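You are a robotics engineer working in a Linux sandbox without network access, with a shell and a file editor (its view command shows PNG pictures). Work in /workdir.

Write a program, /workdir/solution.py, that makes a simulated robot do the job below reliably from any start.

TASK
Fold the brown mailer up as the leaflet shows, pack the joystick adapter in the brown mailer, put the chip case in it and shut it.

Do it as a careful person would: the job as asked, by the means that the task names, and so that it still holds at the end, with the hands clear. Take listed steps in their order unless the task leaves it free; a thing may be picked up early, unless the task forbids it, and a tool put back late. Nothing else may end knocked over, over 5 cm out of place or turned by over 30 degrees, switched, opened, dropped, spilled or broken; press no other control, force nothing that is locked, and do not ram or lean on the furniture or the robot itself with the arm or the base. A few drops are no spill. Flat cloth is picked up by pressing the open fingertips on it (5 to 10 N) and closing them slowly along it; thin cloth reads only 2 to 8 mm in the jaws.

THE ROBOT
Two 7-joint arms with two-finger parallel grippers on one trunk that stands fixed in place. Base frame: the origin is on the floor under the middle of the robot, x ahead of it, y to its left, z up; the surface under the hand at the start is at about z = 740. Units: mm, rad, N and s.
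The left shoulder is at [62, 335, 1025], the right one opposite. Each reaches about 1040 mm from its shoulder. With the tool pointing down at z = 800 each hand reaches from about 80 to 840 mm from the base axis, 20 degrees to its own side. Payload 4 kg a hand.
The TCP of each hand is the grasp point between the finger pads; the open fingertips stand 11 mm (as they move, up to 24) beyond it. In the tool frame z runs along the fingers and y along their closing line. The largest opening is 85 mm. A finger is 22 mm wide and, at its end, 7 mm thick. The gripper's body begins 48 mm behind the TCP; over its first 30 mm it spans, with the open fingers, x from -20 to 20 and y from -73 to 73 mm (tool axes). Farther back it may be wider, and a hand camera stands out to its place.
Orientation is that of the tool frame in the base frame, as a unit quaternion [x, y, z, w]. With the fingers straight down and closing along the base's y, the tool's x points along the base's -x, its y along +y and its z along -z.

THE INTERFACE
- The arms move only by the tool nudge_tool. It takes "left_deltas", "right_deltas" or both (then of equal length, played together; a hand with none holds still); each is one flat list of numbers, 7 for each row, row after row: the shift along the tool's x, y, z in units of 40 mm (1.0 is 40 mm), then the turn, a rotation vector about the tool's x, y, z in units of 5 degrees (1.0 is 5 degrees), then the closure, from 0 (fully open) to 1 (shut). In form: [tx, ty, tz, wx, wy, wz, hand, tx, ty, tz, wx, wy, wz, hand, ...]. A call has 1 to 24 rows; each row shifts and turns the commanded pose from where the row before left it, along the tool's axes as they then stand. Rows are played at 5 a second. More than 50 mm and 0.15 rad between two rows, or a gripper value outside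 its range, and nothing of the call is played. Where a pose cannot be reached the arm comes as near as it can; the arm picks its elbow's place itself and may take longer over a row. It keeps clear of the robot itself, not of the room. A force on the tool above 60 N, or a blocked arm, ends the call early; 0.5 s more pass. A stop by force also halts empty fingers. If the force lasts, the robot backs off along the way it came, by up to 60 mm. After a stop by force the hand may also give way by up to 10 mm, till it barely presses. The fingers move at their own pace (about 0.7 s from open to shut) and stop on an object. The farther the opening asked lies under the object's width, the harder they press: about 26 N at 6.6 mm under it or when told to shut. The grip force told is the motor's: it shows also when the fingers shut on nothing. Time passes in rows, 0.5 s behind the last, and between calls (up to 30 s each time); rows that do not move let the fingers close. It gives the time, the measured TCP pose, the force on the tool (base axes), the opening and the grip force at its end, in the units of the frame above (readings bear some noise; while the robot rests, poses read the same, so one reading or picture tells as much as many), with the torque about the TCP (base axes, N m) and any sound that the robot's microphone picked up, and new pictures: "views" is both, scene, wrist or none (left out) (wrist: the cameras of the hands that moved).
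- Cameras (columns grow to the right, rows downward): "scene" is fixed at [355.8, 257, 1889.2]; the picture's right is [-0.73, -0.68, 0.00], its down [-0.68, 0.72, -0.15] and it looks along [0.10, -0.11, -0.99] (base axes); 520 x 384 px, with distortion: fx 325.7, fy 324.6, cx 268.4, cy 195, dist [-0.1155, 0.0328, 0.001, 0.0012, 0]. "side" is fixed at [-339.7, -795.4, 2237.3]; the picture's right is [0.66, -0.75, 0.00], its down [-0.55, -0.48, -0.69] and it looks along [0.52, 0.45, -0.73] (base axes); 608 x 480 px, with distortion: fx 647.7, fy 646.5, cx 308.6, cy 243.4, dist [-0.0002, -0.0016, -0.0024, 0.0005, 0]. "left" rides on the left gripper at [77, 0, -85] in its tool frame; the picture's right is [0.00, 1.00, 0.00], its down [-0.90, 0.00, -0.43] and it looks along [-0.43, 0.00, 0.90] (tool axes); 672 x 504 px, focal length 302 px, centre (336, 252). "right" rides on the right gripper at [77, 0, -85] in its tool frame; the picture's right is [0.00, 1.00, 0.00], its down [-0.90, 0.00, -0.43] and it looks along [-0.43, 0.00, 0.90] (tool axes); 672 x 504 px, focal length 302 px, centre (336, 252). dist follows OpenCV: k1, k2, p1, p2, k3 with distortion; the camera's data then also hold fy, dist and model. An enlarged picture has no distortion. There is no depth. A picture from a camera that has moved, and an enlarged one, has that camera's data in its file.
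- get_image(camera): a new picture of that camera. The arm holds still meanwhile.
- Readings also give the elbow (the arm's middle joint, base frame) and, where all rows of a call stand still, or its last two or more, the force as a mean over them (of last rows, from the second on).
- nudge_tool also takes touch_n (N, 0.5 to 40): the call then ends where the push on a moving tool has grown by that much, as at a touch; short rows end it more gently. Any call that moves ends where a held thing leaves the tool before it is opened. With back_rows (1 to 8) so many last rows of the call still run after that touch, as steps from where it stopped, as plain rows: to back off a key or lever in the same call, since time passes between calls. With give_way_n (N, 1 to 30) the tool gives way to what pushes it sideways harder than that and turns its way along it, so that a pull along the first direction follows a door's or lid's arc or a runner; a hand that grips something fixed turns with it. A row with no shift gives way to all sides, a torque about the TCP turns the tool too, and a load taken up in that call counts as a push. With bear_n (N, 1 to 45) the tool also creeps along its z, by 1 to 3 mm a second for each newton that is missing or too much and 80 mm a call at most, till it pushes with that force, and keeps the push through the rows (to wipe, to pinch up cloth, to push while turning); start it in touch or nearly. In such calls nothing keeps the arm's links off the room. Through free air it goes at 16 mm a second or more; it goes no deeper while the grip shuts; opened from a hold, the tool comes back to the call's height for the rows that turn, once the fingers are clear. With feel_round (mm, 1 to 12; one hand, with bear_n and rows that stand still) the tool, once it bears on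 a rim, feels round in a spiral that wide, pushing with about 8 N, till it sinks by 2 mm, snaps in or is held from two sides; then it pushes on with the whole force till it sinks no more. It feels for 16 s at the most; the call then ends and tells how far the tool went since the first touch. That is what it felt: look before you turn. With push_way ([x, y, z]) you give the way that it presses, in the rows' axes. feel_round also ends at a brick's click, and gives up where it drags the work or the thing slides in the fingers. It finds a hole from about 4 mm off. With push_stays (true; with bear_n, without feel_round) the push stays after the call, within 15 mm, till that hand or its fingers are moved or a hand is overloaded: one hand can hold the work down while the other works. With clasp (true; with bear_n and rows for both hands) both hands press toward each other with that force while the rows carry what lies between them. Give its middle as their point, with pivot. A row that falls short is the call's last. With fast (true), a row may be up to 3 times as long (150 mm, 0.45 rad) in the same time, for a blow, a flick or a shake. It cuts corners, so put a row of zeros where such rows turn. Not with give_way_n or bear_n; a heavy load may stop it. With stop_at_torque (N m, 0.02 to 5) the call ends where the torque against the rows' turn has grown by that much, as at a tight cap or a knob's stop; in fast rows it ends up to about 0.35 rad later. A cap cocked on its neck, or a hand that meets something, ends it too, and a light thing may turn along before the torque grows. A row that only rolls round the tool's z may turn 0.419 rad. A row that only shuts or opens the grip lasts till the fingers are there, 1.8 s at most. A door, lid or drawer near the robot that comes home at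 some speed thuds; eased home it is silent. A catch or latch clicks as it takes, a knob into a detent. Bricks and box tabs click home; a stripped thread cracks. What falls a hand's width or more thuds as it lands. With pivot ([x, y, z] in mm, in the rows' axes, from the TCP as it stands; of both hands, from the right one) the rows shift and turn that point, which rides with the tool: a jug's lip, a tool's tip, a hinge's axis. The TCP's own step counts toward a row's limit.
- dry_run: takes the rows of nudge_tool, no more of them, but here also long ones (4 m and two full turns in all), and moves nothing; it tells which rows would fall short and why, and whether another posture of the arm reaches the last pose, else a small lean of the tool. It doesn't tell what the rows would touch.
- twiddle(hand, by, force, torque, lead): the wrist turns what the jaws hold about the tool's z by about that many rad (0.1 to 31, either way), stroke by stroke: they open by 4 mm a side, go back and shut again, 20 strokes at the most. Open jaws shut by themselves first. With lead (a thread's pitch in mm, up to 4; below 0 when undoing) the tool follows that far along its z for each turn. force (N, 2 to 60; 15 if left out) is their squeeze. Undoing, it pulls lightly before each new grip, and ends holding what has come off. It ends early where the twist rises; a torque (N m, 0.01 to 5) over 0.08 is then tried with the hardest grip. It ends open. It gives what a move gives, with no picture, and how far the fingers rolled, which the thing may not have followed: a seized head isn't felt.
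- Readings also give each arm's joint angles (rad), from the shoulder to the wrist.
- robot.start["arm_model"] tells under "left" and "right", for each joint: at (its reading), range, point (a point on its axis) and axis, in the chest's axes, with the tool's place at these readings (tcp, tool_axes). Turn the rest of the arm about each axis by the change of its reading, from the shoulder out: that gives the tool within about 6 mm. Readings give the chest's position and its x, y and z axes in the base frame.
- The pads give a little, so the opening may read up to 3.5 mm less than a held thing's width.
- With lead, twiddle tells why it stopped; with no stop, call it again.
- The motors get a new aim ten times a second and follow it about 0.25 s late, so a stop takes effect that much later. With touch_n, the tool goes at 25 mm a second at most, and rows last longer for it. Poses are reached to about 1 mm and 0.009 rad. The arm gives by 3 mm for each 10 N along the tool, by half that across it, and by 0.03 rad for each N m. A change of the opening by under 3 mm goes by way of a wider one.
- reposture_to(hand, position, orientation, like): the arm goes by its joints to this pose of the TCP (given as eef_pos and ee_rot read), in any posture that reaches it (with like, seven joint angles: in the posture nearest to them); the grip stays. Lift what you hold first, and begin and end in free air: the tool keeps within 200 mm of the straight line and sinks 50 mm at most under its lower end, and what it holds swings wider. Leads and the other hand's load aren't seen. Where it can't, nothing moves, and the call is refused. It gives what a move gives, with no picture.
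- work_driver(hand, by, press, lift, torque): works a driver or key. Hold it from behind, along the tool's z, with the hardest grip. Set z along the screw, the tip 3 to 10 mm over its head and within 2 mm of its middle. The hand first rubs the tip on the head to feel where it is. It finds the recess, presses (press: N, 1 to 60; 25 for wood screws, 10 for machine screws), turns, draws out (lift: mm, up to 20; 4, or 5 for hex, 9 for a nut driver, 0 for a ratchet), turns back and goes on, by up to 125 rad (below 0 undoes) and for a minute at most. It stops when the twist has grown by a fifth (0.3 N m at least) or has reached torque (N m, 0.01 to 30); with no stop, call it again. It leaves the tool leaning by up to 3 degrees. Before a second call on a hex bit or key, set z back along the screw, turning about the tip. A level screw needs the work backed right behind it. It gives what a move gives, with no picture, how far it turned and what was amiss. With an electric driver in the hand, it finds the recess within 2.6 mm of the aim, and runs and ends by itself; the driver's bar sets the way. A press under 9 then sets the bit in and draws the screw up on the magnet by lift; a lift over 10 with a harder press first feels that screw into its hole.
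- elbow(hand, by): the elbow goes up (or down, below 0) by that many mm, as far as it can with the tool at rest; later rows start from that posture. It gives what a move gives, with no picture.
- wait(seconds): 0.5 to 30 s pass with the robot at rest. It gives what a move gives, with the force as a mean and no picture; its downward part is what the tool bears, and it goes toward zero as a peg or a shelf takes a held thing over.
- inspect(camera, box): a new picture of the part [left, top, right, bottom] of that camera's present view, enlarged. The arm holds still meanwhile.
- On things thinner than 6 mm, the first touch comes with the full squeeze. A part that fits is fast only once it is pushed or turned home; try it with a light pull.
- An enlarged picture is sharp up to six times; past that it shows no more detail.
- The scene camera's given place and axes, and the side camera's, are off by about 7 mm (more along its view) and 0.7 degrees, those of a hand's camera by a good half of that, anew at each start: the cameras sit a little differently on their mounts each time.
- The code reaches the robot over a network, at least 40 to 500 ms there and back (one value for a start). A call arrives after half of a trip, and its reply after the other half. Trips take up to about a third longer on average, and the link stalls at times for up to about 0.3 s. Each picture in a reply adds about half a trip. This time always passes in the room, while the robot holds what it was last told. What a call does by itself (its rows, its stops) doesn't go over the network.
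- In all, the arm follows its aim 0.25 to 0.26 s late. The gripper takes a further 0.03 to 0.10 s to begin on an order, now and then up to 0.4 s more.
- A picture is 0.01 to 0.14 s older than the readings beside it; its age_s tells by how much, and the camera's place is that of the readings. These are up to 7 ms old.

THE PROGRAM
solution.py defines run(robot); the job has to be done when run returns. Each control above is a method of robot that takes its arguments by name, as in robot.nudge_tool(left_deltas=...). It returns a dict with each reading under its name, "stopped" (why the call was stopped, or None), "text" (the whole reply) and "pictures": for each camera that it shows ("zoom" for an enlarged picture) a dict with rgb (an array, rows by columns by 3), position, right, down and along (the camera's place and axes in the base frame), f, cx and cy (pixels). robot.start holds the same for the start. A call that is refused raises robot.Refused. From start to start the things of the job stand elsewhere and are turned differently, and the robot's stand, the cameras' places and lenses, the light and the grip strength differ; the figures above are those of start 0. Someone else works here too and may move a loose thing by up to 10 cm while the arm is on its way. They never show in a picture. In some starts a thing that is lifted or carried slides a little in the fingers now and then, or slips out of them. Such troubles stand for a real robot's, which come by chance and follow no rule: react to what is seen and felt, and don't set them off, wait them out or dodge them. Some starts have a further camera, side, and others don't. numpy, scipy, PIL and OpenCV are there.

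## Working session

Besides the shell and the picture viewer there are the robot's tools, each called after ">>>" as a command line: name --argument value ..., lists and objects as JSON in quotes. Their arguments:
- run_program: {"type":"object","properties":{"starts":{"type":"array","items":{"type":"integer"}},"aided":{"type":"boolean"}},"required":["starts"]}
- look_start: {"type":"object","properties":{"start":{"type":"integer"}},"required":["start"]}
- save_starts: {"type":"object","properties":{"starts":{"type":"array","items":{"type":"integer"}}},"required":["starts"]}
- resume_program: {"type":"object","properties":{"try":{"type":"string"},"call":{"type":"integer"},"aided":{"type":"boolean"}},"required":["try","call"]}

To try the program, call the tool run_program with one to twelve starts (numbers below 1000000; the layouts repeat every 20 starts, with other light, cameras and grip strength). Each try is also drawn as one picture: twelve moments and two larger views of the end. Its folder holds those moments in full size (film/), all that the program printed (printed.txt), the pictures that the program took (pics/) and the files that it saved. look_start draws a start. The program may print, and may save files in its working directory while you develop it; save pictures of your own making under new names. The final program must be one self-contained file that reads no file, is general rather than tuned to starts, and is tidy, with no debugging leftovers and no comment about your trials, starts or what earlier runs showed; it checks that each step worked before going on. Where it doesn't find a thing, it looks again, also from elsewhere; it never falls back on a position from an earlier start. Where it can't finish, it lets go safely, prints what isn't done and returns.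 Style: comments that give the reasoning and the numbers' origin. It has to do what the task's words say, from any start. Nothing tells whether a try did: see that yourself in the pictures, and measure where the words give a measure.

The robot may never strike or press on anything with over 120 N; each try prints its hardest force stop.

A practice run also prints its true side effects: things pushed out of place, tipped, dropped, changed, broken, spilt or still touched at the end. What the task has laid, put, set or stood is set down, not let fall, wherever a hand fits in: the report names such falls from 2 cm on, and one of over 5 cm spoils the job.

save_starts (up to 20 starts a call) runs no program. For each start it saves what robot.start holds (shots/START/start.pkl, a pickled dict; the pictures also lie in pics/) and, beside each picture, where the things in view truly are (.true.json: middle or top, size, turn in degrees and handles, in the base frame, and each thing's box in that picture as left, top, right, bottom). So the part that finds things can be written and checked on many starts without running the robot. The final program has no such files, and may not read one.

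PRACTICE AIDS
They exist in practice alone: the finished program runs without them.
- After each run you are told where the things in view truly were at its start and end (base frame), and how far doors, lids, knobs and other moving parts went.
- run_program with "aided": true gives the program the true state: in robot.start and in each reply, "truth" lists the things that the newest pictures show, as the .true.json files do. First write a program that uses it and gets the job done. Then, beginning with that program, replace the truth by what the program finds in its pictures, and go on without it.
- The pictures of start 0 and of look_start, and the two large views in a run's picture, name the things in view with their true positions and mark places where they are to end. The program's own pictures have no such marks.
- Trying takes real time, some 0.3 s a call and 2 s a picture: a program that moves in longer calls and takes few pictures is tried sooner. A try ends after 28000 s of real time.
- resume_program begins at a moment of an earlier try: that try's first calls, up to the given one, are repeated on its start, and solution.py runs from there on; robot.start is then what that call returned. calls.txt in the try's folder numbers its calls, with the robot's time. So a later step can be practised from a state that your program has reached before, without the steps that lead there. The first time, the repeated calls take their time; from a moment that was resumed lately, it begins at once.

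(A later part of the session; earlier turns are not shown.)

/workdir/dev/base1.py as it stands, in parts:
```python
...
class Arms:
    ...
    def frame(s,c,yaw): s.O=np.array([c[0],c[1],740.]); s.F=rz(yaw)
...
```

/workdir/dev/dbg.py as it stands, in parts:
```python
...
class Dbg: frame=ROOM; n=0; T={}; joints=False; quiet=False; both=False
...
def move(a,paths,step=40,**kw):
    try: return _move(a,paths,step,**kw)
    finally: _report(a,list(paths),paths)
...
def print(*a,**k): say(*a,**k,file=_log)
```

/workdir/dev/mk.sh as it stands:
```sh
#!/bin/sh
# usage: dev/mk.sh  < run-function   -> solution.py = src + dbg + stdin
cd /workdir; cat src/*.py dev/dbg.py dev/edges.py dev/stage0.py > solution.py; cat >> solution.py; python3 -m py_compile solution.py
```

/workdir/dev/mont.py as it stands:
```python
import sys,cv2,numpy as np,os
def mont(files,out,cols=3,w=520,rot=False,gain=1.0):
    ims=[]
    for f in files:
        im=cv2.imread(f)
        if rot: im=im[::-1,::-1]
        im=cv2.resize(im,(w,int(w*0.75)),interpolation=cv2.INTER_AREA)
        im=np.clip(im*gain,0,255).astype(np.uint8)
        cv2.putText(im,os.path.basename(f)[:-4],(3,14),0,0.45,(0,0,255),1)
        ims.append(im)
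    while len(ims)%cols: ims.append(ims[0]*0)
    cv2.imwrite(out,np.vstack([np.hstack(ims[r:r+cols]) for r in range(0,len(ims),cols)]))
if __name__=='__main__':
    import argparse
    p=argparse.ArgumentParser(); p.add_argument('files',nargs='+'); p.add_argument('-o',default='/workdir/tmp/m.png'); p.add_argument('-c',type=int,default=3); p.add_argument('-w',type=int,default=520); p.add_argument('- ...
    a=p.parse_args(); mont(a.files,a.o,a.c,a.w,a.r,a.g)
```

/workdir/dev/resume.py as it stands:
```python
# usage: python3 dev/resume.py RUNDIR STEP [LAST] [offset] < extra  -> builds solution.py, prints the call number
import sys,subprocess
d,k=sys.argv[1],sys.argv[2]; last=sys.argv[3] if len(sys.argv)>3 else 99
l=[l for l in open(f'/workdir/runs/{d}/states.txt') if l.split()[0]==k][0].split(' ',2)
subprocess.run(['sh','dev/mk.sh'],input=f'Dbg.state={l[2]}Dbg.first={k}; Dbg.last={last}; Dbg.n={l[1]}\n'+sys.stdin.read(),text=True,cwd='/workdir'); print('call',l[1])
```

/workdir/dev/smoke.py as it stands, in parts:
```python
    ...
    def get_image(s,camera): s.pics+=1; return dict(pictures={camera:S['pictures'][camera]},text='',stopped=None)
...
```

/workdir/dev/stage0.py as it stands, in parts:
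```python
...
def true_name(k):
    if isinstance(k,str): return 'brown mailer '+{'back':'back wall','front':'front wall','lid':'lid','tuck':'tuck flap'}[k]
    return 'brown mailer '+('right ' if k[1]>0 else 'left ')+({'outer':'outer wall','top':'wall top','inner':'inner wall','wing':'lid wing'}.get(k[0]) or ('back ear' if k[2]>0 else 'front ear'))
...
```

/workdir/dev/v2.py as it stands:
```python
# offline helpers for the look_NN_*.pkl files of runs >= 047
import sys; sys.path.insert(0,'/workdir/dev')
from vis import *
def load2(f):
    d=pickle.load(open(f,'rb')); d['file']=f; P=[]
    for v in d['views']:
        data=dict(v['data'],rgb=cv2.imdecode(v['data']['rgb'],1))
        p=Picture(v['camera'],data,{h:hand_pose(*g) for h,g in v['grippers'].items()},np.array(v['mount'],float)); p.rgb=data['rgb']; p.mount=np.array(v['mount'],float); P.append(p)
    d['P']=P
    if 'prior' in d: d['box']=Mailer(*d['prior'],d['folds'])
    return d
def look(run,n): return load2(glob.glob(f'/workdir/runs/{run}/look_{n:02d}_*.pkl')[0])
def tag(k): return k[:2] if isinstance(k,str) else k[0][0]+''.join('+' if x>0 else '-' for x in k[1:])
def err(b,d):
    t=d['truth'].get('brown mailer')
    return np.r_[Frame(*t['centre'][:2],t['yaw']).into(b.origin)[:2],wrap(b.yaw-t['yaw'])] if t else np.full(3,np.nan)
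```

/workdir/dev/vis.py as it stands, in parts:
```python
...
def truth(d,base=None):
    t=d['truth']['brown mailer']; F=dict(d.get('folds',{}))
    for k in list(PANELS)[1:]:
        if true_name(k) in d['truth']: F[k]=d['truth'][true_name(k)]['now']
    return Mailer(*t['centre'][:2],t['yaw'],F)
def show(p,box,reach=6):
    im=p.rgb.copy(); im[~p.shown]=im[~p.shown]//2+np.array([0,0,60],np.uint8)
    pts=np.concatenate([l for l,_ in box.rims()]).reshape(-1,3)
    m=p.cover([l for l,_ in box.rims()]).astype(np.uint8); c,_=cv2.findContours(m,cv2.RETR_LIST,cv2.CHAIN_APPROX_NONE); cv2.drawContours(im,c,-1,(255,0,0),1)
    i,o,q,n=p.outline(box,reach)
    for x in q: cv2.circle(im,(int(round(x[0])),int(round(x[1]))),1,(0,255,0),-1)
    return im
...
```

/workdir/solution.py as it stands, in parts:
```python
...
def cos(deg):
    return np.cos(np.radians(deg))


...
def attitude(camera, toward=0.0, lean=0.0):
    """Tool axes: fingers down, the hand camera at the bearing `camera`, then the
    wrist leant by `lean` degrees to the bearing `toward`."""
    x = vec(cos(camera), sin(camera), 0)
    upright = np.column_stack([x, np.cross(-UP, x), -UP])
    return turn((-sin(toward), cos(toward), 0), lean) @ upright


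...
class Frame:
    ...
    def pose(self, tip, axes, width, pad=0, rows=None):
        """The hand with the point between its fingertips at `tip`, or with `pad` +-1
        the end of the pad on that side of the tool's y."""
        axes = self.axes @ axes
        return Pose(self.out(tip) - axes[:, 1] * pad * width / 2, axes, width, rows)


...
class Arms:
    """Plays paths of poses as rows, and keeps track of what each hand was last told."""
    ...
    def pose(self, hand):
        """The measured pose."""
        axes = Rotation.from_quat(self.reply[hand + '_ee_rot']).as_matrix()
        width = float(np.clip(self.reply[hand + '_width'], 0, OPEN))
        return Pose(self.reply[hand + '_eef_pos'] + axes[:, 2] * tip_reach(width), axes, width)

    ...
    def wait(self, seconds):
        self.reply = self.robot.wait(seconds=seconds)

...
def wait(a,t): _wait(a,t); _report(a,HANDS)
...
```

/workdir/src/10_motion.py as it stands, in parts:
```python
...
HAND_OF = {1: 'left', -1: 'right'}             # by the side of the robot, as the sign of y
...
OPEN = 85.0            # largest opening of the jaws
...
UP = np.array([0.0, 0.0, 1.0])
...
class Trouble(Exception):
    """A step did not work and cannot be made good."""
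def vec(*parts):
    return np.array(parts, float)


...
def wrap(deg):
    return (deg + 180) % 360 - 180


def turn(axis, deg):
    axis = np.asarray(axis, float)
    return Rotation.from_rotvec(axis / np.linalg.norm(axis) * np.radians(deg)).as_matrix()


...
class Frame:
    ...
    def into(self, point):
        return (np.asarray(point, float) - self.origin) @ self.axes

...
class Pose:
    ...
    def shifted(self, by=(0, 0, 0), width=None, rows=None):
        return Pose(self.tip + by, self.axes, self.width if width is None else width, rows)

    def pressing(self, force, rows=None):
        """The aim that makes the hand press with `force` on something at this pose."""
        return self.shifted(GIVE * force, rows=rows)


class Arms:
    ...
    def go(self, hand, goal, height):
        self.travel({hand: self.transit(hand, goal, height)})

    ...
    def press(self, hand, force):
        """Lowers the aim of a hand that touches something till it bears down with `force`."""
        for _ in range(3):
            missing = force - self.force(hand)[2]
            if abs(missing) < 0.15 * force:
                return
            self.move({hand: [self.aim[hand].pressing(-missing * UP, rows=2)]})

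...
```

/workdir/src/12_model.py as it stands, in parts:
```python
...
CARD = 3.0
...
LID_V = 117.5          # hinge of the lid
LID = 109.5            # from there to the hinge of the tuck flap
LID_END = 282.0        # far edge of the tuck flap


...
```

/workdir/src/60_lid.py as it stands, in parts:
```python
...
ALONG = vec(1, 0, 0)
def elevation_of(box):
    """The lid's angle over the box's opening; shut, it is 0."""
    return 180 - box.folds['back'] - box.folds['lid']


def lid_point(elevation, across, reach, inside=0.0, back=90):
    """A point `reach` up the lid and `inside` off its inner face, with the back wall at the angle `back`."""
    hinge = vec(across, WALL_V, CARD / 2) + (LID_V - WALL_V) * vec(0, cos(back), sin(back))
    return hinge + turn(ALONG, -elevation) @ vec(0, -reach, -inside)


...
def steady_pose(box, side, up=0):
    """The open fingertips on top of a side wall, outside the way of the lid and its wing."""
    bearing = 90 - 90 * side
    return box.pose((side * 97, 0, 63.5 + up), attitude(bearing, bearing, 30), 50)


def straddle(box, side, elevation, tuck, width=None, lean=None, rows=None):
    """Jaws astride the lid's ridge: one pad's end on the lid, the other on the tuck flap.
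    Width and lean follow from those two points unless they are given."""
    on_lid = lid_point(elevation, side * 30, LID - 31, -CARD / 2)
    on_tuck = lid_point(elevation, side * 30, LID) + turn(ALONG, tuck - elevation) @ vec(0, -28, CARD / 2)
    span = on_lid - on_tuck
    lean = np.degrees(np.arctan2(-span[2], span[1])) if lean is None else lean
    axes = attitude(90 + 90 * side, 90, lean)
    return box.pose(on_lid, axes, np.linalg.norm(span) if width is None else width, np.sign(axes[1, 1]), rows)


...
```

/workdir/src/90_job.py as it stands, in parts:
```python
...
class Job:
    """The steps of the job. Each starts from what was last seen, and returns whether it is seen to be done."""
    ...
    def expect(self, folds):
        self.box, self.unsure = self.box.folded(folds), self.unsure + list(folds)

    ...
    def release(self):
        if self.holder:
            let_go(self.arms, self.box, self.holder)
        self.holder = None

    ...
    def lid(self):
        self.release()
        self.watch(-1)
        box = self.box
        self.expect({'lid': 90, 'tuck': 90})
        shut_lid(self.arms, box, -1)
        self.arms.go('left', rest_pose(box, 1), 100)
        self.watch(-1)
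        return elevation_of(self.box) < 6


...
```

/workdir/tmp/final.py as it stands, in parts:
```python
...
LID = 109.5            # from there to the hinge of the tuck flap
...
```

```bash
cd /workdir
cat > tmp/trace.py <<'EOF'
def tr(arms,label,cams=('side',)):
    Dbg.T={}
    for c in cams: arms.robot.get_image(camera=c)
    g=lambda k:Dbg.T.get(true_name(k),{}).get('now'); t=Dbg.T.get('brown mailer')
    s=' '.join(f'{tag(k)}={g(k):.1f}' for k in ('front','back','lid','tuck',('wing',1),('wing',-1)) if g(k) is not None)
    if None not in (g('back'),g('lid'),g('tuck')):
        e=180-g('back')-g('lid'); p=lid_point(e,0,LID,0,g('back'))+turn(ALONG,g('tuck')-e)@vec(0,-55,0); s+=f' e={e:.1f} tip{p[1:]}'
    print('TR',label,s,t and (Dbg.frame.into(t['centre'])[:2],round(wrap(t['yaw']-Dbg.frame.yaw),1),t['tilt']))
EOF
cat tmp/trace.py - > tmp/x.py <<'EOF'
def shut_lid(arms, box, side):
    hand, holder = HAND_OF[side], HAND_OF[-side]
    def at(*where, **how):
        return straddle(box, side, *where, **how)
    def lowering(elevation):
        return at(elevation, tuck, OPEN, np.interp(elevation, (55, 80), (40, 22)))
    tuck, top = min(box.folds['tuck'], 57), max(elevation_of(box) + 11, 50)
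    arms.go(holder, steady_pose(box, -side, 25).shifted(box.axes @ vec(-side * 25, 0, 0)), 90)
    arms.move({holder: [steady_pose(box, -side, 8), steady_pose(box, -side).shifted(rows=2),
                        steady_pose(box, -side).pressing(-22 * UP, rows=3)]})
    arms.press(holder, 18)
    start = lowering(top)
    arms.go(hand, start.shifted(-75 * start.axes[:, 2]), 250)
    arms.move({hand: [lowering(e) for e in np.linspace(top, 50, int((top - 50) / 5) + 1)]}, step=15)
    C=('side','left','right')
    tr(arms,'50',C)
    arms.move({hand: [at(50, tuck, 53, 40, rows=3), at(50, tuck, rows=3), at(46, 76, rows=2), at(42, 92, rows=2),
                      at(38, 106, rows=2), at(35, 119, rows=2), at(35, 119, rows=1)]})
    tr(arms,'35',C)
    narrow = at(35, 119).width
    arms.move({hand: [at(28, 119, narrow, -26, rows=2)]}); tr(arms,'28',C)
    arms.move({hand: [at(22, 119, narrow, -28, rows=2), at(22, 119, narrow, -28, rows=1)]}); tr(arms,'22',C)
    arms.move({hand: [at(21, 0, 70, -15, rows=4)]}); tr(arms,'open',C)
    arms.move({hand: [at(e, 0, 70, -15, rows=2) for e in (15, 10)]}); tr(arms,'10',C)
    arms.move({hand: [at(e, 0, 70, -15, rows=2) for e in (5,-1,-4)]}); tr(arms,'-4',C)
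    raise Trouble('end')
Job.let_everything_go=lambda j:None
EOF
python3 dev/resume.py 047_start4 15 < tmp/x.py
```

```text
call 275
```

>>> resume_program --try "047_start4" --call 275 --aided true

```text
start 4: the program ran to its end; ended at 631 s after 41 calls; force stops 0; side effects: mailer lid is still touched; mailer right side is still touched; mailer right roll is still touched; picture: runs/048_start4/film.png
truly, at the start (base frame, mm): brown mailer middle [507.0, 218.0, 741.0], turned -101.0 degrees; joystick adapter middle [540.0, 497.0, 748.0], turned 127.0 degrees; brown mailer inside top [511.0, 217.0, 743.0], turned -101.0 degrees; chip case middle [657.0, -33.0, 748.0], turned 71.0 degrees; brown mailer left front ear middle [445.0, 348.0, 741.0], turned to -0.0 degrees (shut 90.0, open 0.0); brown mailer front wall middle [422.0, 235.0, 741.0], turned to 0.0 degrees (shut 90.0, open 0.0); teal club t-shirt middle [618.0, -507.0, 766.0]; brown mailer left outer wall middle [531.0, 340.0, 741.0], turned to -0.0 degrees (shut 90.0, open 0.0); brown mailer left wall top middle [538.0, 373.0, 741.0], turned to 0.0 degrees (shut 90.0, open 0.0); brown mailer right front ear middle [401.0, 122.0, 741.0], turned to -0.0 degrees (shut 90.0, open 0.0); brown mailer left inner wall middle [544.0, 406.0, 741.0], turned to 0.0 degrees (shut 90.0, open 0.0); brown mailer right outer wall middle [483.0, 97.0, 741.0], turned to -0.0 degrees (shut 90.0, open 0.0); brown mailer left back ear middle [613.0, 314.0, 741.0], turned to 0.0 degrees (shut 90.0, open 0.0); brown mailer back wall middle [593.0, 201.0, 741.0], turned to -0.0 degrees (shut 90.0, open 0.0); brown mailer right wall top middle [476.0, 63.0, 741.0], turned to 0.0 degrees (shut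 90.0, open 0.0); brown mailer right inner wall middle [470.0, 31.0, 741.0], turned to 0.0 degrees (shut 90.0, open 0.0)
truly, at the end (base frame, mm): brown mailer middle [478.0, -7.0, 741.0], turned 89.0 degrees; brown mailer right wall top middle [479.0, 83.0, 803.0], turned to 80.5 degrees (shut 90.0, open 0.0); brown mailer front wall middle [535.0, -7.0, 772.0], turned to 89.1 degrees (shut 90.0, open 0.0); brown mailer tuck flap middle [532.0, -7.0, 771.0], turned to 88.4 degrees (shut 90.0, open 0.0); brown mailer right outer wall middle [479.0, 86.0, 772.0], turned to 90.4 degrees (shut 90.0, open 0.0); brown mailer right inner wall middle [479.0, 79.0, 774.0], turned to 98.8 degrees (shut 90.0, open 0.0); brown mailer lid middle [477.0, -7.0, 800.0], turned to 91.2 degrees (shut 90.0, open 0.0); brown mailer left front ear middle [508.0, -97.0, 771.0], turned to 89.5 degrees (shut 90.0, open 0.0); brown mailer left wall top middle [476.0, -97.0, 803.0], turned to 82.2 degrees (shut 90.0, open 0.0); brown mailer left inner wall middle [477.0, -93.0, 773.0], turned to 97.0 degrees (shut 90.0, open 0.0); brown mailer left outer wall middle [476.0, -100.0, 772.0], turned to 89.6 degrees (shut 90.0, open 0.0); brown mailer back wall middle [422.0, -6.0, 772.0], turned to 91.3 degrees (shut 90.0, open 0.0); mailer leaflet middle [921.0, 91.0, 873.0], turned -92.0 degrees
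truly, parts that move: brown mailer left front ear turns from 90 (shut) to 0 (open) degrees: -0 at the start, -27.6 to 161.7 on the way, 89.5 at the end; brown mailer front wall turns from 90 (shut) to 0 (open) degrees: 0 at the start, 0 to 146.3 on the way, 89.1 at the end; brown mailer left outer wall turns from 90 (shut) to 0 (open) degrees: -0 at the start, -0 to 90.4 on the way, 89.6 at the end; brown mailer left wall top turns from 90 (shut) to 0 (open) degrees: 0 at the start, 0 to 98.2 on the way, 82.2 at the end; brown mailer right front ear turns from 90 (shut) to 0 (open) degrees: -0 at the start, -27.6 to 169 on the way, 90 at the end; brown mailer left inner wall turns from 90 (shut) to 0 (open) degrees: 0 at the start, 0 to 113.9 on the way, 97 at the end; brown mailer right outer wall turns from 90 (shut) to 0 (open) degrees: -0 at the start, -0 to 90.5 on the way, 90.4 at the end; brown mailer left back ear turns from 90 (shut) to 0 (open) degrees: 0 at the start, -52.6 to 165 on the way, 89.5 at the end
Stopped: end. Not done: shut the lid.
```

```bash
cd /workdir; grep -E "^(@|TR|#[0-9]+ (shut_lid|press))" runs/048_start4/log.txt | cut -c1-190; ls runs/048_start4/pics | grep png | tail -24 | tr '\n' ' '
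```

```text
@1 477,-5,90.1 s0.96 cpu0.5 err[-0.1  0.7] 0.1 fr=90/90 ba=90/90 li=-4/-4 tu=55/56
#285 shut_lid 602s l [96.1  0.4 61.3] d[-0.9  0.4  6.6] e1 F[ 0.   2.1 13.8] w50.6 ey75   
#286 press 603s l [96.6 -0.  61. ] d[-0.4 -0.   8. ] e1 F[ 0.8  4.5 15.1] w50.9 ey77   
#287 press 604s l [97.3 -0.4 60.9] d[ 0.3 -0.4  9.1] e1 F[ 0.8  2.3 18. ] w50.9 ey77   
#289 shut_lid 615s r [-30.  -24.  151.4] d[0.  1.4 0.5] e0 F[-1.1  1.2  1.3] w85.0 ey-244   
TR 50 fr=89.8 ba=91.3 li=35.4 tu=55.8 w+=90.0 w-=88.7 e=53.3 tip[-65.3 147.9] (array([ 0.1, -1.7]), -0.1, 0)
#293 shut_lid 620s r [-31.7 -26.  105.7] d[-1.7 -3.7  2.6] e1 F[-1.7 -4.   3. ] w33.1 ey-288   
TR 35 fr=89.8 li=53.8 tu=110.8 w+=90.0 w-=88.7 (array([-1.9, -0.7]), -0.1, 0)
#297 shut_lid 622s r [-30.8 -30.4  95.6] d[-0.8 -3.6  2.1] e1 F[-1.1 -2.8  3.5] w33.7 ey-274   
TR 28 fr=89.8 li=59.7 tu=109.2 w+=90.0 w-=88.7 (array([-1.9, -0.7]), -1.1, 0)
#301 shut_lid 624s r [-31.1 -33.9  87.7] d[-1.1 -3.8  2. ] e1 F[ 0.2 -4.1  4.1] w34.4 ey-264   
TR 22 fr=89.8 li=65.0 tu=106.6 w+=90.0 w-=88.7 (array([-1.9, -0.7]), -1.1, 0)
#305 shut_lid 626s r [-30.5 -49.4  84. ] d[-0.5  0.6  1.1] e0 F[1.3 2.2 2.4] w70.9 ey-286   
TR open fr=89.8 li=65.6 tu=104.7 w+=90.0 w-=88.7 (array([-1.9, -0.7]), -1.1, 0)
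#309 shut_lid 628s r [-30.8 -54.1  68.2] d[-0.8  0.2 -0.3] e0 F[ 0.9 -1.   2.6] w70.9 ey-284   
TR 10 fr=89.8 li=78.0 tu=99.6 w+=90.0 w-=88.7 (array([-1.9, -0.7]), -1.1, 0)
#313 shut_lid 631s r [-30.6 -56.3  50.5] d[-0.6 -0.6  1.1] e0 F[-0.7  0.1  4.4] w71.2 ey-283   
TR -4 fr=89.1 li=91.2 tu=88.4 w+=90.0 w-=89.0 (array([-1.9, -0.7]), -1.1, 0)
322_right.png 324_right.png 335_side.png 336_left.png 337_right.png 339_side.png 340_left.png 341_right.png 343_side.png 344_left.png 345_right.png 347_side.png 348_left.png 349_right.png 351_side.png 352_left.png 353_right.png 355_side.png 356_left.png 357_right.png 359_side.png 360_left.png 361_right.png 
```

```bash
cd /workdir; for s in 4 0; do awk '/^== 15 shut the lid try 0/{p=1} p' runs/047_start$s/log.txt | grep -E "^(==|#[0-9]+ (shut_lid|move) .* r )" | cut -c1-200; done; sed -n '286,298p' runs/047_start4/calls.txt | cut -c1-250
```

```text
== 15 shut the lid try 0 #275 589s
#288 shut_lid 618s r [-31.4 -23.6 152.1] d[-1.4  1.8  1.2] e1 F[-0.6  1.9  1.7] w85.0 ey-233   
#290 move 622s r [-29.4 -24.5 104.3] d[ 0.6 -2.3  1.1] e0 F[-1.5 -2.   3.8] w33.4 ey-283   
#290 shut_lid 622s r [-29.4 -24.5 104.3] d[ 0.6 -2.3  1.1] e0 F[-1.5 -2.   3.8] w33.4 ey-283   
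#291 shut_lid 624s r [-30.1 -32.1  86.1] d[-0.1 -1.9  0.4] e0 F[-1.4 -3.5  2.3] w33.5 ey-262   
#292 shut_lid 628s r [-29.  -56.5  56.8] d[ 1.  -0.8  7.3] e0 F[-1.1  2.  12. ] w71.6 ey-280   
#296 shut_lid 638s r [-29.  -56.3  57. ]  F[-0.9  0.8  7.3] w71.0 ey-279   
#297 shut_lid 639s r [-30.6 -56.8 124.5] d[-0.6 -1.1  0.7] e0 F[ 0.2  1.1 -0.6] w70.1 ey-286   
== 15 shut the lid try 1 #304 650s
#317 shut_lid 674s r [-29.  -27.  150.4] d[ 1.  -1.6 -0.6] e0 F[-0.3  0.4  0.1] w85.0 ey-112   
#318 shut_lid 679s r [-30.5 -22.1 104.3] d[-0.5  0.2  1.1] e0 F[0.3 0.  1.5] w33.0 ey-212   
#319 shut_lid 680s r [-30.1 -29.8  85.3] d[-0.1  0.4 -0.3] e0 F[0.7 0.5 0.5] w33.0 ey-208   
#320 shut_lid 684s r [-30.5 -56.3  56.4] d[-0.5 -0.6  6.9] e1 F[-0.6 -0.2 12.2] w71.3 ey-209   
#324 shut_lid 694s r [-30.5 -56.1  56.4]  F[-0.5 -0.6  8.2] w70.3 ey-208   
#325 shut_lid 696s r [-30.7 -55.6 122.6] d[-0.7  0.1 -1.3] e0 F[ 0.1 -0.5 -1. ] w69.5 ey-217   
== 15 shut the lid try 2 #332 707s
#344 shut_lid 732s r [-30.2 -25.6 151.1] d[-0.2 -0.2  0.2] e0 F[ 0.  -0.2  0.4] w85.0 ey-112   
#345 shut_lid 736s r [-29.9 -21.3 103.4] d[0.1 1.  0.2] e0 F[-0.9 -0.7  0.9] w32.8 ey-214   
#346 shut_lid 738s r [-30.1 -29.9  84.8] d[-0.1  0.3 -0.8] e0 F[ 0.9 -1.3  0.5] w32.8 ey-207   
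#347 shut_lid 741s r [-30.  -57.2  56.6] d[ 0.  -1.5  7.1] e1 F[-2.   0.7 11.3] w71.6 ey-204   
#350 shut_lid 750s r [-30.  -57.1  56.6]  F[-1.  -0.2  7.5] w71.1 ey-206   
#351 shut_lid 752s r [-30.2 -56.8 121.7] d[-0.2 -1.1 -0.3] e0 F[-0.2  0.2  0.9] w70.5 ey-214   
== 15 shut the lid try 3 #358 764s
#370 shut_lid 788s r [-31.5 -23.7 151.3] d[-1.5  1.7  0.4] e0 F[ 0.3  0.3 -0.2] w85.0 ey-71   
#371 shut_lid 793s r [-30.3 -23.2 101.7] d[-0.3 -0.9 -1.5] e0 F[0.2 0.3 0.7] w32.3 ey-161   
#372 shut_lid 794s r [-30.1 -30.3  86.2] d[-0.1 -0.2  0.6] e0 F[0.2 0.3 1.2] w32.3 ey-159   
#373 shut_lid 798s r [-30.5 -57.3  56.7] d[-0.5 -1.6  7.3] e0 F[-1.6 -0.5 11.9] w71.5 ey-148   
#376 shut_lid 807s r [-30.5 -56.8  56.8]  F[-2.1 -0.7  7.8] w70.8 ey-147   
#377 shut_lid 809s r [-29.9 -55.8 121.3] d[ 0.1 -0.1 -1.4] e1 F[ 0.4  0.1 -0.9] w69.9 ey-158   
== 15 shut the lid try 0 #311 734s
#323 move 760s r [-31.2  64.3 220.1] d[-1.2  0.1 -4. ] e1 F[ 0.2 -0.1 -0.3] w84.9 ey-251   
#324 shut_lid 764s r [-27.8 -23.6 151.6] d[2.2 1.8 0.6] e0 F[0.7 1.3 0.9] w85.0 ey-142   
#325 shut_lid 768s r [-30.4 -23.8 105.9] d[-0.4 -1.5  2.7] e0 F[ 0.2 -1.3  2. ] w32.9 ey-244   
#326 shut_lid 770s r [-30.7 -29.1  83.6] d[-0.7  1.  -2. ] e0 F[-0.6 -1.1  2.4] w32.9 ey-225   
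#327 shut_lid 774s r [-30.8 -55.9  56.5] d[-0.8 -0.1  7.1] e1 F[-0.3  0.9 15. ] w72.7 ey-232   
#331 shut_lid 785s r [-30.8 -55.6  56.7]  F[-0.6  1.1  9. ] w71.8 ey-233   
#332 shut_lid 787s r [-31.5 -55.9 121.2] d[-1.5 -0.2 -3.1] e0 F[ 0.1  0.2 -0.6] w70.7 ey-236   
== 15 shut the lid try 1 #340 803s
#352 shut_lid 831s r [-29.2 -27.6 152.2] d[ 0.8 -2.2  1.3] e0 F[-0.6 -0.3  0.7] w85.0 ey-207   
#353 shut_lid 835s r [-30.4 -21.8 102.9] d[-0.4  0.5 -0.3] e0 F[1.1 0.6 0.9] w32.9 ey-276   
#354 shut_lid 837s r [-29.6 -29.2  85.3] d[ 0.4  1.  -0.4] e0 F[-0.5  1.1  0.5] w32.9 ey-262   
#355 shut_lid 841s r [-30.9 -56.9  56.8] d[-0.9 -1.2  7.3] e1 F[-1.6 -0.9 12.8] w72.6 ey-270   
#359 shut_lid 852s r [-31.3 -57.2  57. ]  F[ 0.5 -0.9  6.5] w71.0 ey-270   
#361 move 855s r [-29.6 -57.  124.4] d[ 0.4 -1.3  0.6] e0 F[ 0.  -0.5  1.4] w70.0 ey-272   
#361 shut_lid 855s r [-29.6 -57.  124.4] d[ 0.4 -1.3  0.6] e0 F[ 0.  -0.5  1.4] w70.0 ey-272   
== 15 shut the lid try 2 #369 871s
#381 shut_lid 896s r [-31.4 -26.1 152.1] d[-1.4 -0.8  1.1] e0 F[-0.4 -0.5  0.2] w85.0 ey-228   
#383 move 901s r [-29.6 -22.5 104.7] d[ 0.4 -0.2  1.5] e0 F[-0.6 -1.3  1.2] w32.8 ey-294   
#383 shut_lid 901s r [-29.6 -22.5 104.7] d[ 0.4 -0.2  1.5] e0 F[-0.6 -1.3  1.2] w32.8 ey-294   
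#384 shut_lid 903s r [-29.2 -29.2  84.3] d[ 0.8  0.9 -1.3] e0 F[-0.8 -0.2  0.6] w32.1 ey-278   
#385 shut_lid 907s r [-29.6 -57.3  57.3] d[ 0.4 -1.6  7.8] e0 F[ 0.2 -0.5 10.7] w71.7 ey-289   
#389 shut_lid 918s r [-29.8 -57.5  57.4]  F[ 0.5 -0.7  7.7] w71.6 ey-289   
#390 shut_lid 920s r [-30.7 -56.7 124. ] d[-0.7 -1.   1.1] e0 F[0.4 0.2 0.3] w70.1 ey-290   
== 15 shut the lid try 3 #398 935s
#410 shut_lid 959s r [-30.2 -23.9 153.6] d[-0.2  1.4  2.7] e0 F[0.2 0.  0.1] w85.0 ey-226   
#411 shut_lid 963s r [-28.9 -22.8 102.3] d[ 1.1 -0.6 -0.9] e0 F[0.2 0.3 0.6] w33.3 ey-318   
#412 shut_lid 965s r [-30.5 -31.1  85.2] d[-0.5 -1.  -0.5] e0 F[-0.3  1.1  0.8] w33.3 ey-307   
#413 shut_lid 969s r [-30.7 -55.8  56.7] d[-0.7 -0.1  7.2] e1 F[-0.4 -0.1 12.1] w72.6 ey-316   
#417 shut_lid 981s r [-30.6 -56.2  57. ]  F[-2.1 -0.6  7. ] w71.6 ey-313   
#419 move 984s r [-29.5 -54.5 122.2] d[ 0.5  1.2 -1.5] e0 F[-0.2 -0.2  0. ] w70.1 ey-312   
#419 shut_lid 984s r [-29.5 -54.5 122.2] d[ 0.5  1.2 -1.5] e0 F[-0.2 -0.2  0. ] w70.1 ey-312   
286 607.7 s nudge_tool
287 613.9 s nudge_tool
288 617.6 s nudge_tool
289 618.9 s nudge_tool
290 622.5 s nudge_tool
291 624.1 s nudge_tool
292 627.6 s nudge_tool
293 628.7 s nudge_tool
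294 629.8 s nudge_tool
295 630.8 s nudge_tool
296 637.5 s wait
297 639.4 s nudge_tool
298 641.5 s nudge_tool
```

```bash
cd /workdir; P=runs/048_start4/pics; python3 dev/mont.py $P/336_left.png $P/340_left.png $P/344_left.png $P/337_right.png $P/341_right.png $P/345_right.png $P/348_left.png $P/349_right.png $P/353_right.png -c 3 -w 600 -g 1.5
```

```text
(no output)
```

View /workdir/tmp/m.png

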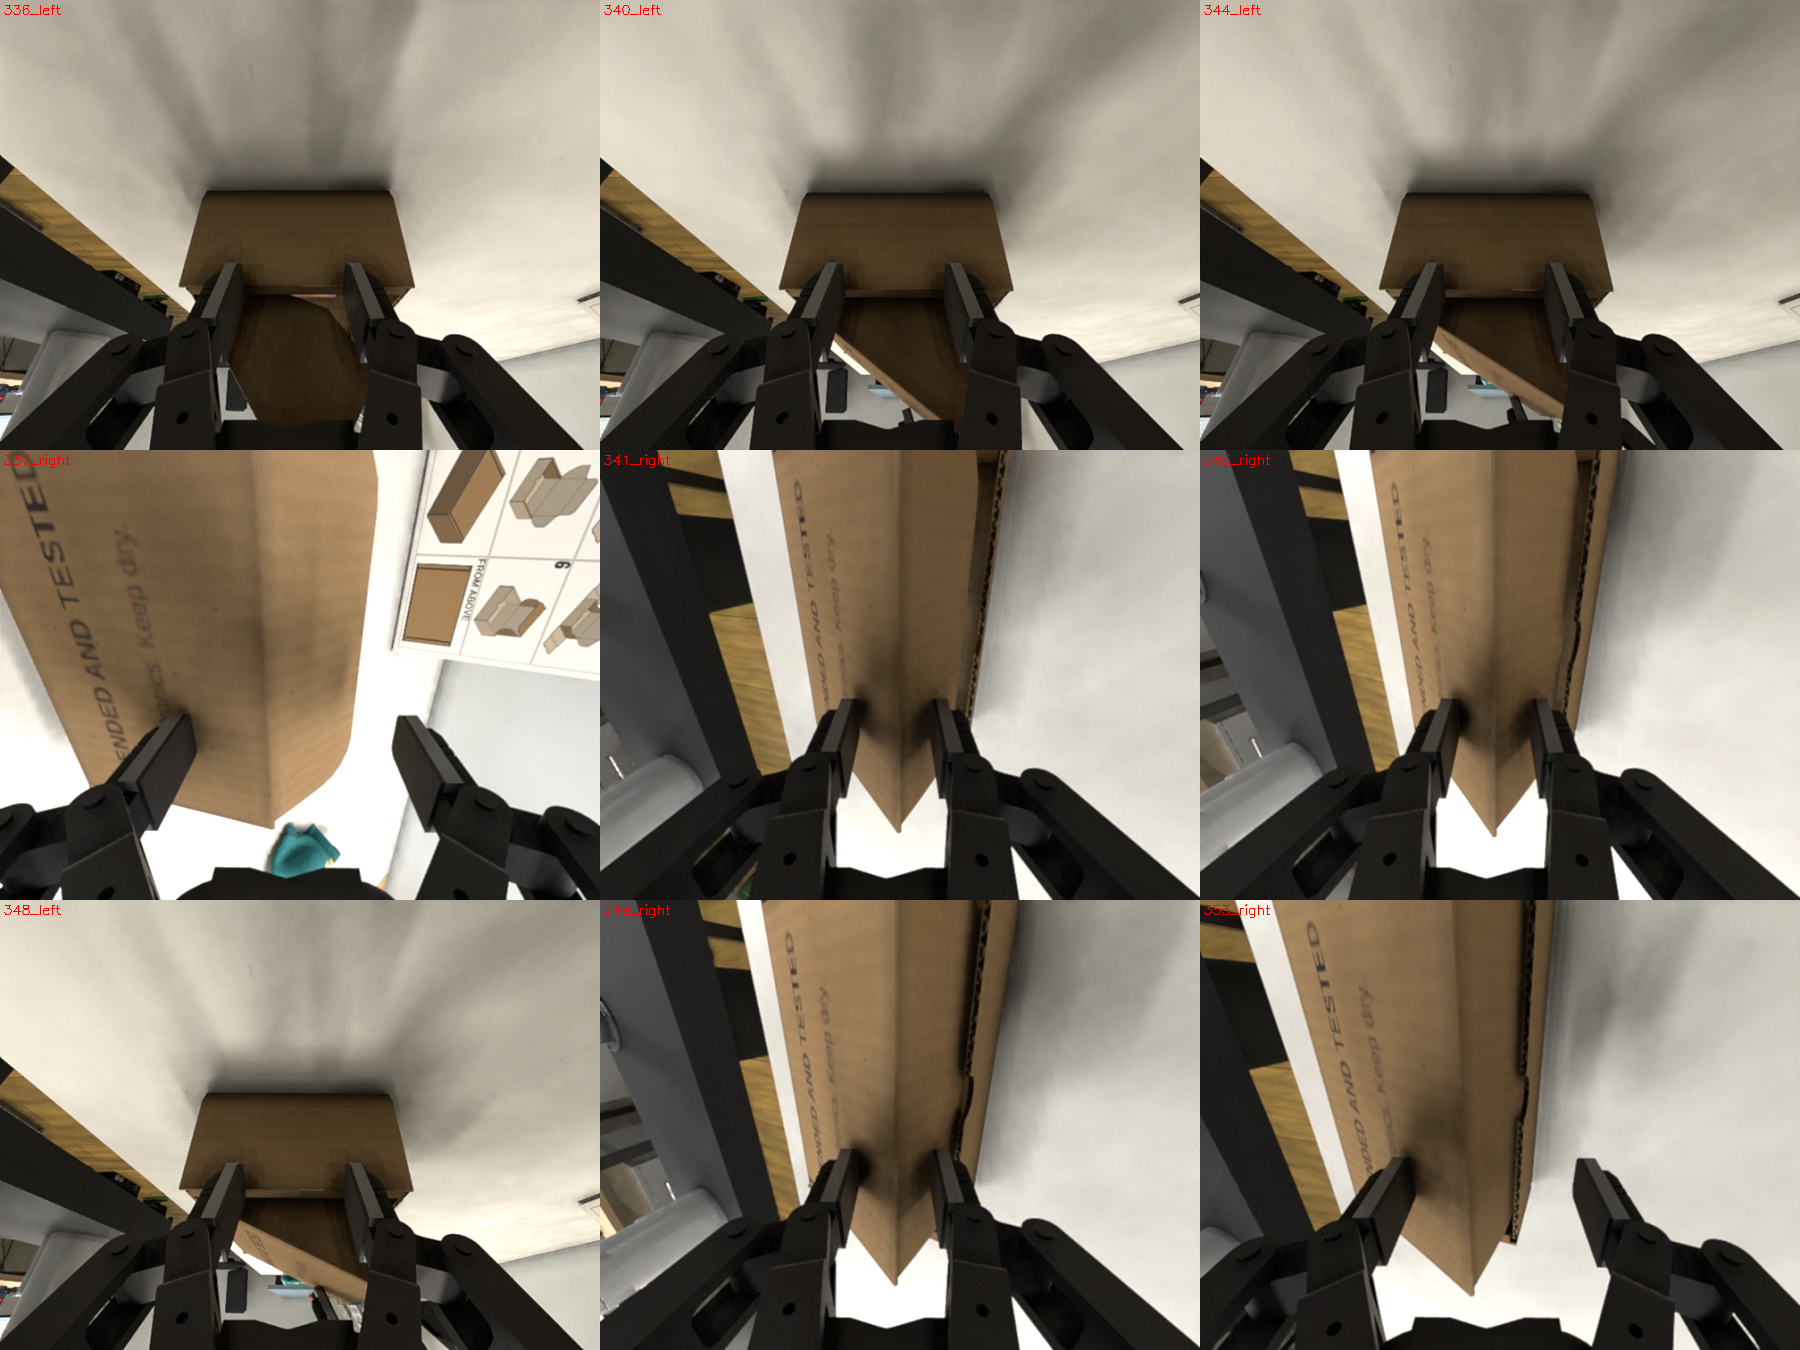

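```bash
cd /workdir; cp -r src tmp/src_v4; python3 - <<'EOF'
import re
p='src/60_lid.py'; s=open(p).read()
i=s.index('def straddle(')
s=s[:i]+'''def straddle(box, side, elevation, tuck, down, width=None, rows=None):
    """Jaws astride the lid's ridge: one pad's end on the lid, the other `down` the tuck flap.
    If that is past the flap's end, its edge lies on the pad. The lean follows from those
    two points, as far as the wrist allows."""
    on_lid = lid_point(elevation, side * 30, LID - np.interp(tuck, (55, 100), (22, 31)), -CARD / 2)
    on_tuck = lid_point(elevation, side * 30, LID) + turn(ALONG, tuck - elevation) @ vec(0, -min(down, TUCK), CARD / 2)
    span = on_lid - on_tuck
    skew = np.degrees(np.arcsin(max(down - TUCK, 0) / np.linalg.norm(span)))
    axes = attitude(90 + 90 * side, 90, np.clip(np.degrees(np.arctan2(-span[2], span[1])) - skew, -28, 22))
    return box.pose(on_lid, axes, width or np.linalg.norm(span) * cos(skew), np.sign(axes[1, 1]), rows)


def shut_lid(arms, box, side):
    """Lowers the lid with one finger, bends the tuck flap in with the other till its edge
    is behind the front wall, and presses the lid home."""
    hand, holder = HAND_OF[side], HAND_OF[-side]

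    def at(*where, **how):
        return straddle(box, side, *where, **how)

    arms.go(holder, steady_pose(box, -side, 25).shifted(box.axes @ vec(-side * 25, 0, 0)), 90)
    arms.move({holder: [steady_pose(box, -side, 8), steady_pose(box, -side).shifted(rows=2),
                        steady_pose(box, -side).pressing(-22 * UP, rows=3)]})
    arms.press(holder, 18)
    tuck, top, low = box.folds['tuck'], elevation_of(box) + 11, min(elevation_of(box), 58)
    down = [at(e, tuck, 68, OPEN) for e in np.linspace(top, low, int((top - low) / 5) + 2)]
    arms.go(hand, down[0].shifted(-75 * down[0].axes[:, 2]), 250)
    arms.move({hand: down}, step=15)
    # A push on the flap's face would lower the lid instead of bending the flap; one on its edge
    # holds the lid up. Once the flap is past square, the finger can slide up to leave the edge free.
    way = list(np.linspace((low, tuck, 68), (58, 106, 62), 5)) + [(52, 110, 50), (44, 112, 38), (37, 114, 28)]
    arms.move({hand: [at(*step, rows=2) for step in way + way[-1:]]})
    give = arms.aim[hand].tip - arms.pose(hand).tip
    arms.move({hand: [at(e, 114, 28, rows=2).shifted(give) for e in (35, 28, 22, 22)]})

    def flat(elevation, rows=2):
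        axes = attitude(90 + 90 * side, 90, -15)
        return box.pose(lid_point(elevation, side * 30, LID - 31, -CARD / 2), axes, 70, np.sign(axes[1, 1]), rows)

    arms.move({hand: [flat(21, 4)] + [flat(e) for e in (15, 10, 5, -1, -4)]})
    # The hinge's crease loses some of its spring while the lid is held down.
    arms.press(hand, 7)
    arms.wait(6)
    arms.move({hand: [arms.aim[hand].shifted(70 * UP, rows=6)], holder: [arms.aim[holder].shifted(30 * UP, rows=3)]})
'''
open(p,'w').write(s)
p='src/12_model.py'; s=open(p).read()
s=s.replace("LID_END = 282.0        # far edge of the tuck flap\n","TUCK = 55.0            # from there to the end of the blank\nLID_END = LID_V + LID + TUCK\n")
open(p,'w').write(s)
EOF
cat tmp/trace.py - > tmp/x.py <<'EOF'
import inspect
src=open('solution.py').read() if False else None
_mv=Arms.move
def mv(a,paths,step=40,**kw):
    f=sys._getframe(1)
    if f.f_code.co_name=='shut_lid' and list(paths)==['right'] and len(paths['right'])>1 and Dbg.trace:
        P=paths['right']; n=len(P); cuts={9:(1,3,5,6,7,9),4:(2,4),6:(1,6)}.get(n,(n,)); k=0
        for c in cuts:
            r=_mv(a,{'right':P[k:c]},step,**kw); k=c; tr(a,f'{n}:{c}',('side','left') if n!=9 else ('side',))
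        return r
    return _mv(a,paths,step,**kw)
Arms.move=mv; Dbg.trace=True
def pop(j):
    arms=j.arms; j.release(); box=j.box; side=-1; hand,holder='right','left'
    arms.go(holder, steady_pose(box, -side, 25).shifted(box.axes @ vec(-side * 25, 0, 0)), 90)
    arms.move({holder: [steady_pose(box, -side, 8), steady_pose(box, -side).shifted(rows=2), steady_pose(box, -side).pressing(-22 * UP, rows=3)]})
    def flat(e):
        axes = attitude(0, 90, np.interp(e,(20,60),(0,40)))
        return box.pose(lid_point(e, side * 30, LID - 31, -CARD / 2), axes, 0)
    s=flat(110); arms.go(hand,s.shifted(-75*s.axes[:,2]),250)
    arms.move({hand:[flat(e) for e in range(110,0,-7)]},step=15); arms.wait(5)
    arms.move({hand:[arms.aim[hand].shifted(90*UP)],holder:[arms.aim[holder].shifted(30*UP)]}); tr(arms,'popped')
    j.expect({'lid':54,'tuck':46})
EOF
python3 dev/resume.py 047_start4 15 < tmp/x.py; sed -i "s/return elevation_of(self.box) < 6/return elevation_of(self.box) < 12/" src/90_job.py; python3 dev/resume.py 047_start4 15 < tmp/x.py
```

```text
call 275
call 275
```

>>> resume_program --try "047_start4" --call 275 --aided true

```text
start 4: the program ran to its end; ended at 871 s after 194 calls; force stops 0; side effects: none; picture: runs/049_start4/film.png
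truly, at the start (base frame, mm): brown mailer middle [507.0, 218.0, 741.0], turned -101.0 degrees; joystick adapter middle [540.0, 497.0, 748.0], turned 127.0 degrees; brown mailer inside top [511.0, 217.0, 743.0], turned -101.0 degrees; chip case middle [657.0, -33.0, 748.0], turned 71.0 degrees; brown mailer left front ear middle [445.0, 348.0, 741.0], turned to -0.0 degrees (shut 90.0, open 0.0); brown mailer front wall middle [422.0, 235.0, 741.0], turned to 0.0 degrees (shut 90.0, open 0.0); teal club t-shirt middle [618.0, -507.0, 766.0]; brown mailer left outer wall middle [531.0, 340.0, 741.0], turned to -0.0 degrees (shut 90.0, open 0.0); brown mailer left wall top middle [538.0, 373.0, 741.0], turned to 0.0 degrees (shut 90.0, open 0.0); brown mailer right front ear middle [401.0, 122.0, 741.0], turned to -0.0 degrees (shut 90.0, open 0.0); brown mailer left inner wall middle [544.0, 406.0, 741.0], turned to 0.0 degrees (shut 90.0, open 0.0); brown mailer right outer wall middle [483.0, 97.0, 741.0], turned to -0.0 degrees (shut 90.0, open 0.0); brown mailer left back ear middle [613.0, 314.0, 741.0], turned to 0.0 degrees (shut 90.0, open 0.0); brown mailer back wall middle [593.0, 201.0, 741.0], turned to -0.0 degrees (shut 90.0, open 0.0); brown mailer right wall top middle [476.0, 63.0, 741.0], turned to 0.0 degrees (shut 90.0, open 0.0); brown mailer right inner wall middle [470.0, 31.0, 741.0], turned to 0.0 degrees (shut 90.0, open 0.0)
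truly, at the end (base frame, mm): brown mailer middle [470.0, -263.0, 741.0], turned -89.0 degrees; teal club t-shirt middle [618.0, -507.0, 766.0]; brown mailer right lid wing middle [471.0, -345.0, 813.0], turned to 89.7 degrees (shut 90.0, open 0.0); brown mailer left lid wing middle [467.0, -181.0, 813.0], turned to 88.8 degrees (shut 90.0, open 0.0); brown mailer right wall top middle [472.0, -353.0, 803.0], turned to 80.7 degrees (shut 90.0, open 0.0); brown mailer left wall top middle [468.0, -173.0, 803.0], turned to 82.3 degrees (shut 90.0, open 0.0); brown mailer right outer wall middle [472.0, -357.0, 772.0], turned to 89.6 degrees (shut 90.0, open 0.0); brown mailer left outer wall middle [468.0, -170.0, 772.0], turned to 89.6 degrees (shut 90.0, open 0.0); brown mailer right inner wall middle [472.0, -350.0, 774.0], turned to 98.6 degrees (shut 90.0, open 0.0); brown mailer left inner wall middle [468.0, -177.0, 773.0], turned to 96.9 degrees (shut 90.0, open 0.0); brown mailer tuck flap middle [416.0, -264.0, 879.0], turned to -8.9 degrees (shut 90.0, open 0.0); brown mailer lid middle [482.0, -263.0, 832.0], turned to 59.0 degrees (shut 90.0, open 0.0); brown mailer back wall middle [527.0, -262.0, 772.0], turned to 88.5 degrees (shut 90.0, open 0.0); brown mailer front wall middle [413.0, -264.0, 772.0], turned to 89.6 degrees (shut 90.0, open 0.0); mailer leaflet middle [921.0, 91.0, 873.0], turned -92.0 degrees; folded club t-shirt middle [527.0, -863.0, 771.0], turned -89.0 degrees
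truly, parts that move: brown mailer left front ear turns from 90 (shut) to 0 (open) degrees: -0 at the start, -0 to 89.5 on the way, 89.5 at the end; brown mailer front wall turns from 90 (shut) to 0 (open) degrees: 0 at the start, 0 to 89.8 on the way, 89.6 at the end; brown mailer left outer wall turns from 90 (shut) to 0 (open) degrees: -0 at the start, -0 to 90.4 on the way, 89.6 at the end; brown mailer left wall top turns from 90 (shut) to 0 (open) degrees: 0 at the start, 0 to 82.3 on the way, 82.3 at the end; brown mailer right front ear turns from 90 (shut) to 0 (open) degrees: -0 at the start, -0 to 90 on the way, 89.5 at the end; brown mailer left inner wall turns from 90 (shut) to 0 (open) degrees: 0 at the start, 0 to 97.1 on the way, 96.9 at the end; brown mailer right outer wall turns from 90 (shut) to 0 (open) degrees: -0 at the start, -0 to 90.4 on the way, 89.6 at the end; brown mailer left back ear turns from 90 (shut) to 0 (open) degrees: 0 at the start, 0 to 89.5 on the way, 89.5 at the end
Trying again: the mailer is not as it should be
retry 15 shut the lid
Trying again: the mailer is not as it should be
retry 15 shut the lid
Trying again: the mailer is not as it should be
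retry 15 shut the lid
Stopped: it did not work in four tries. Not done: shut the lid.
```

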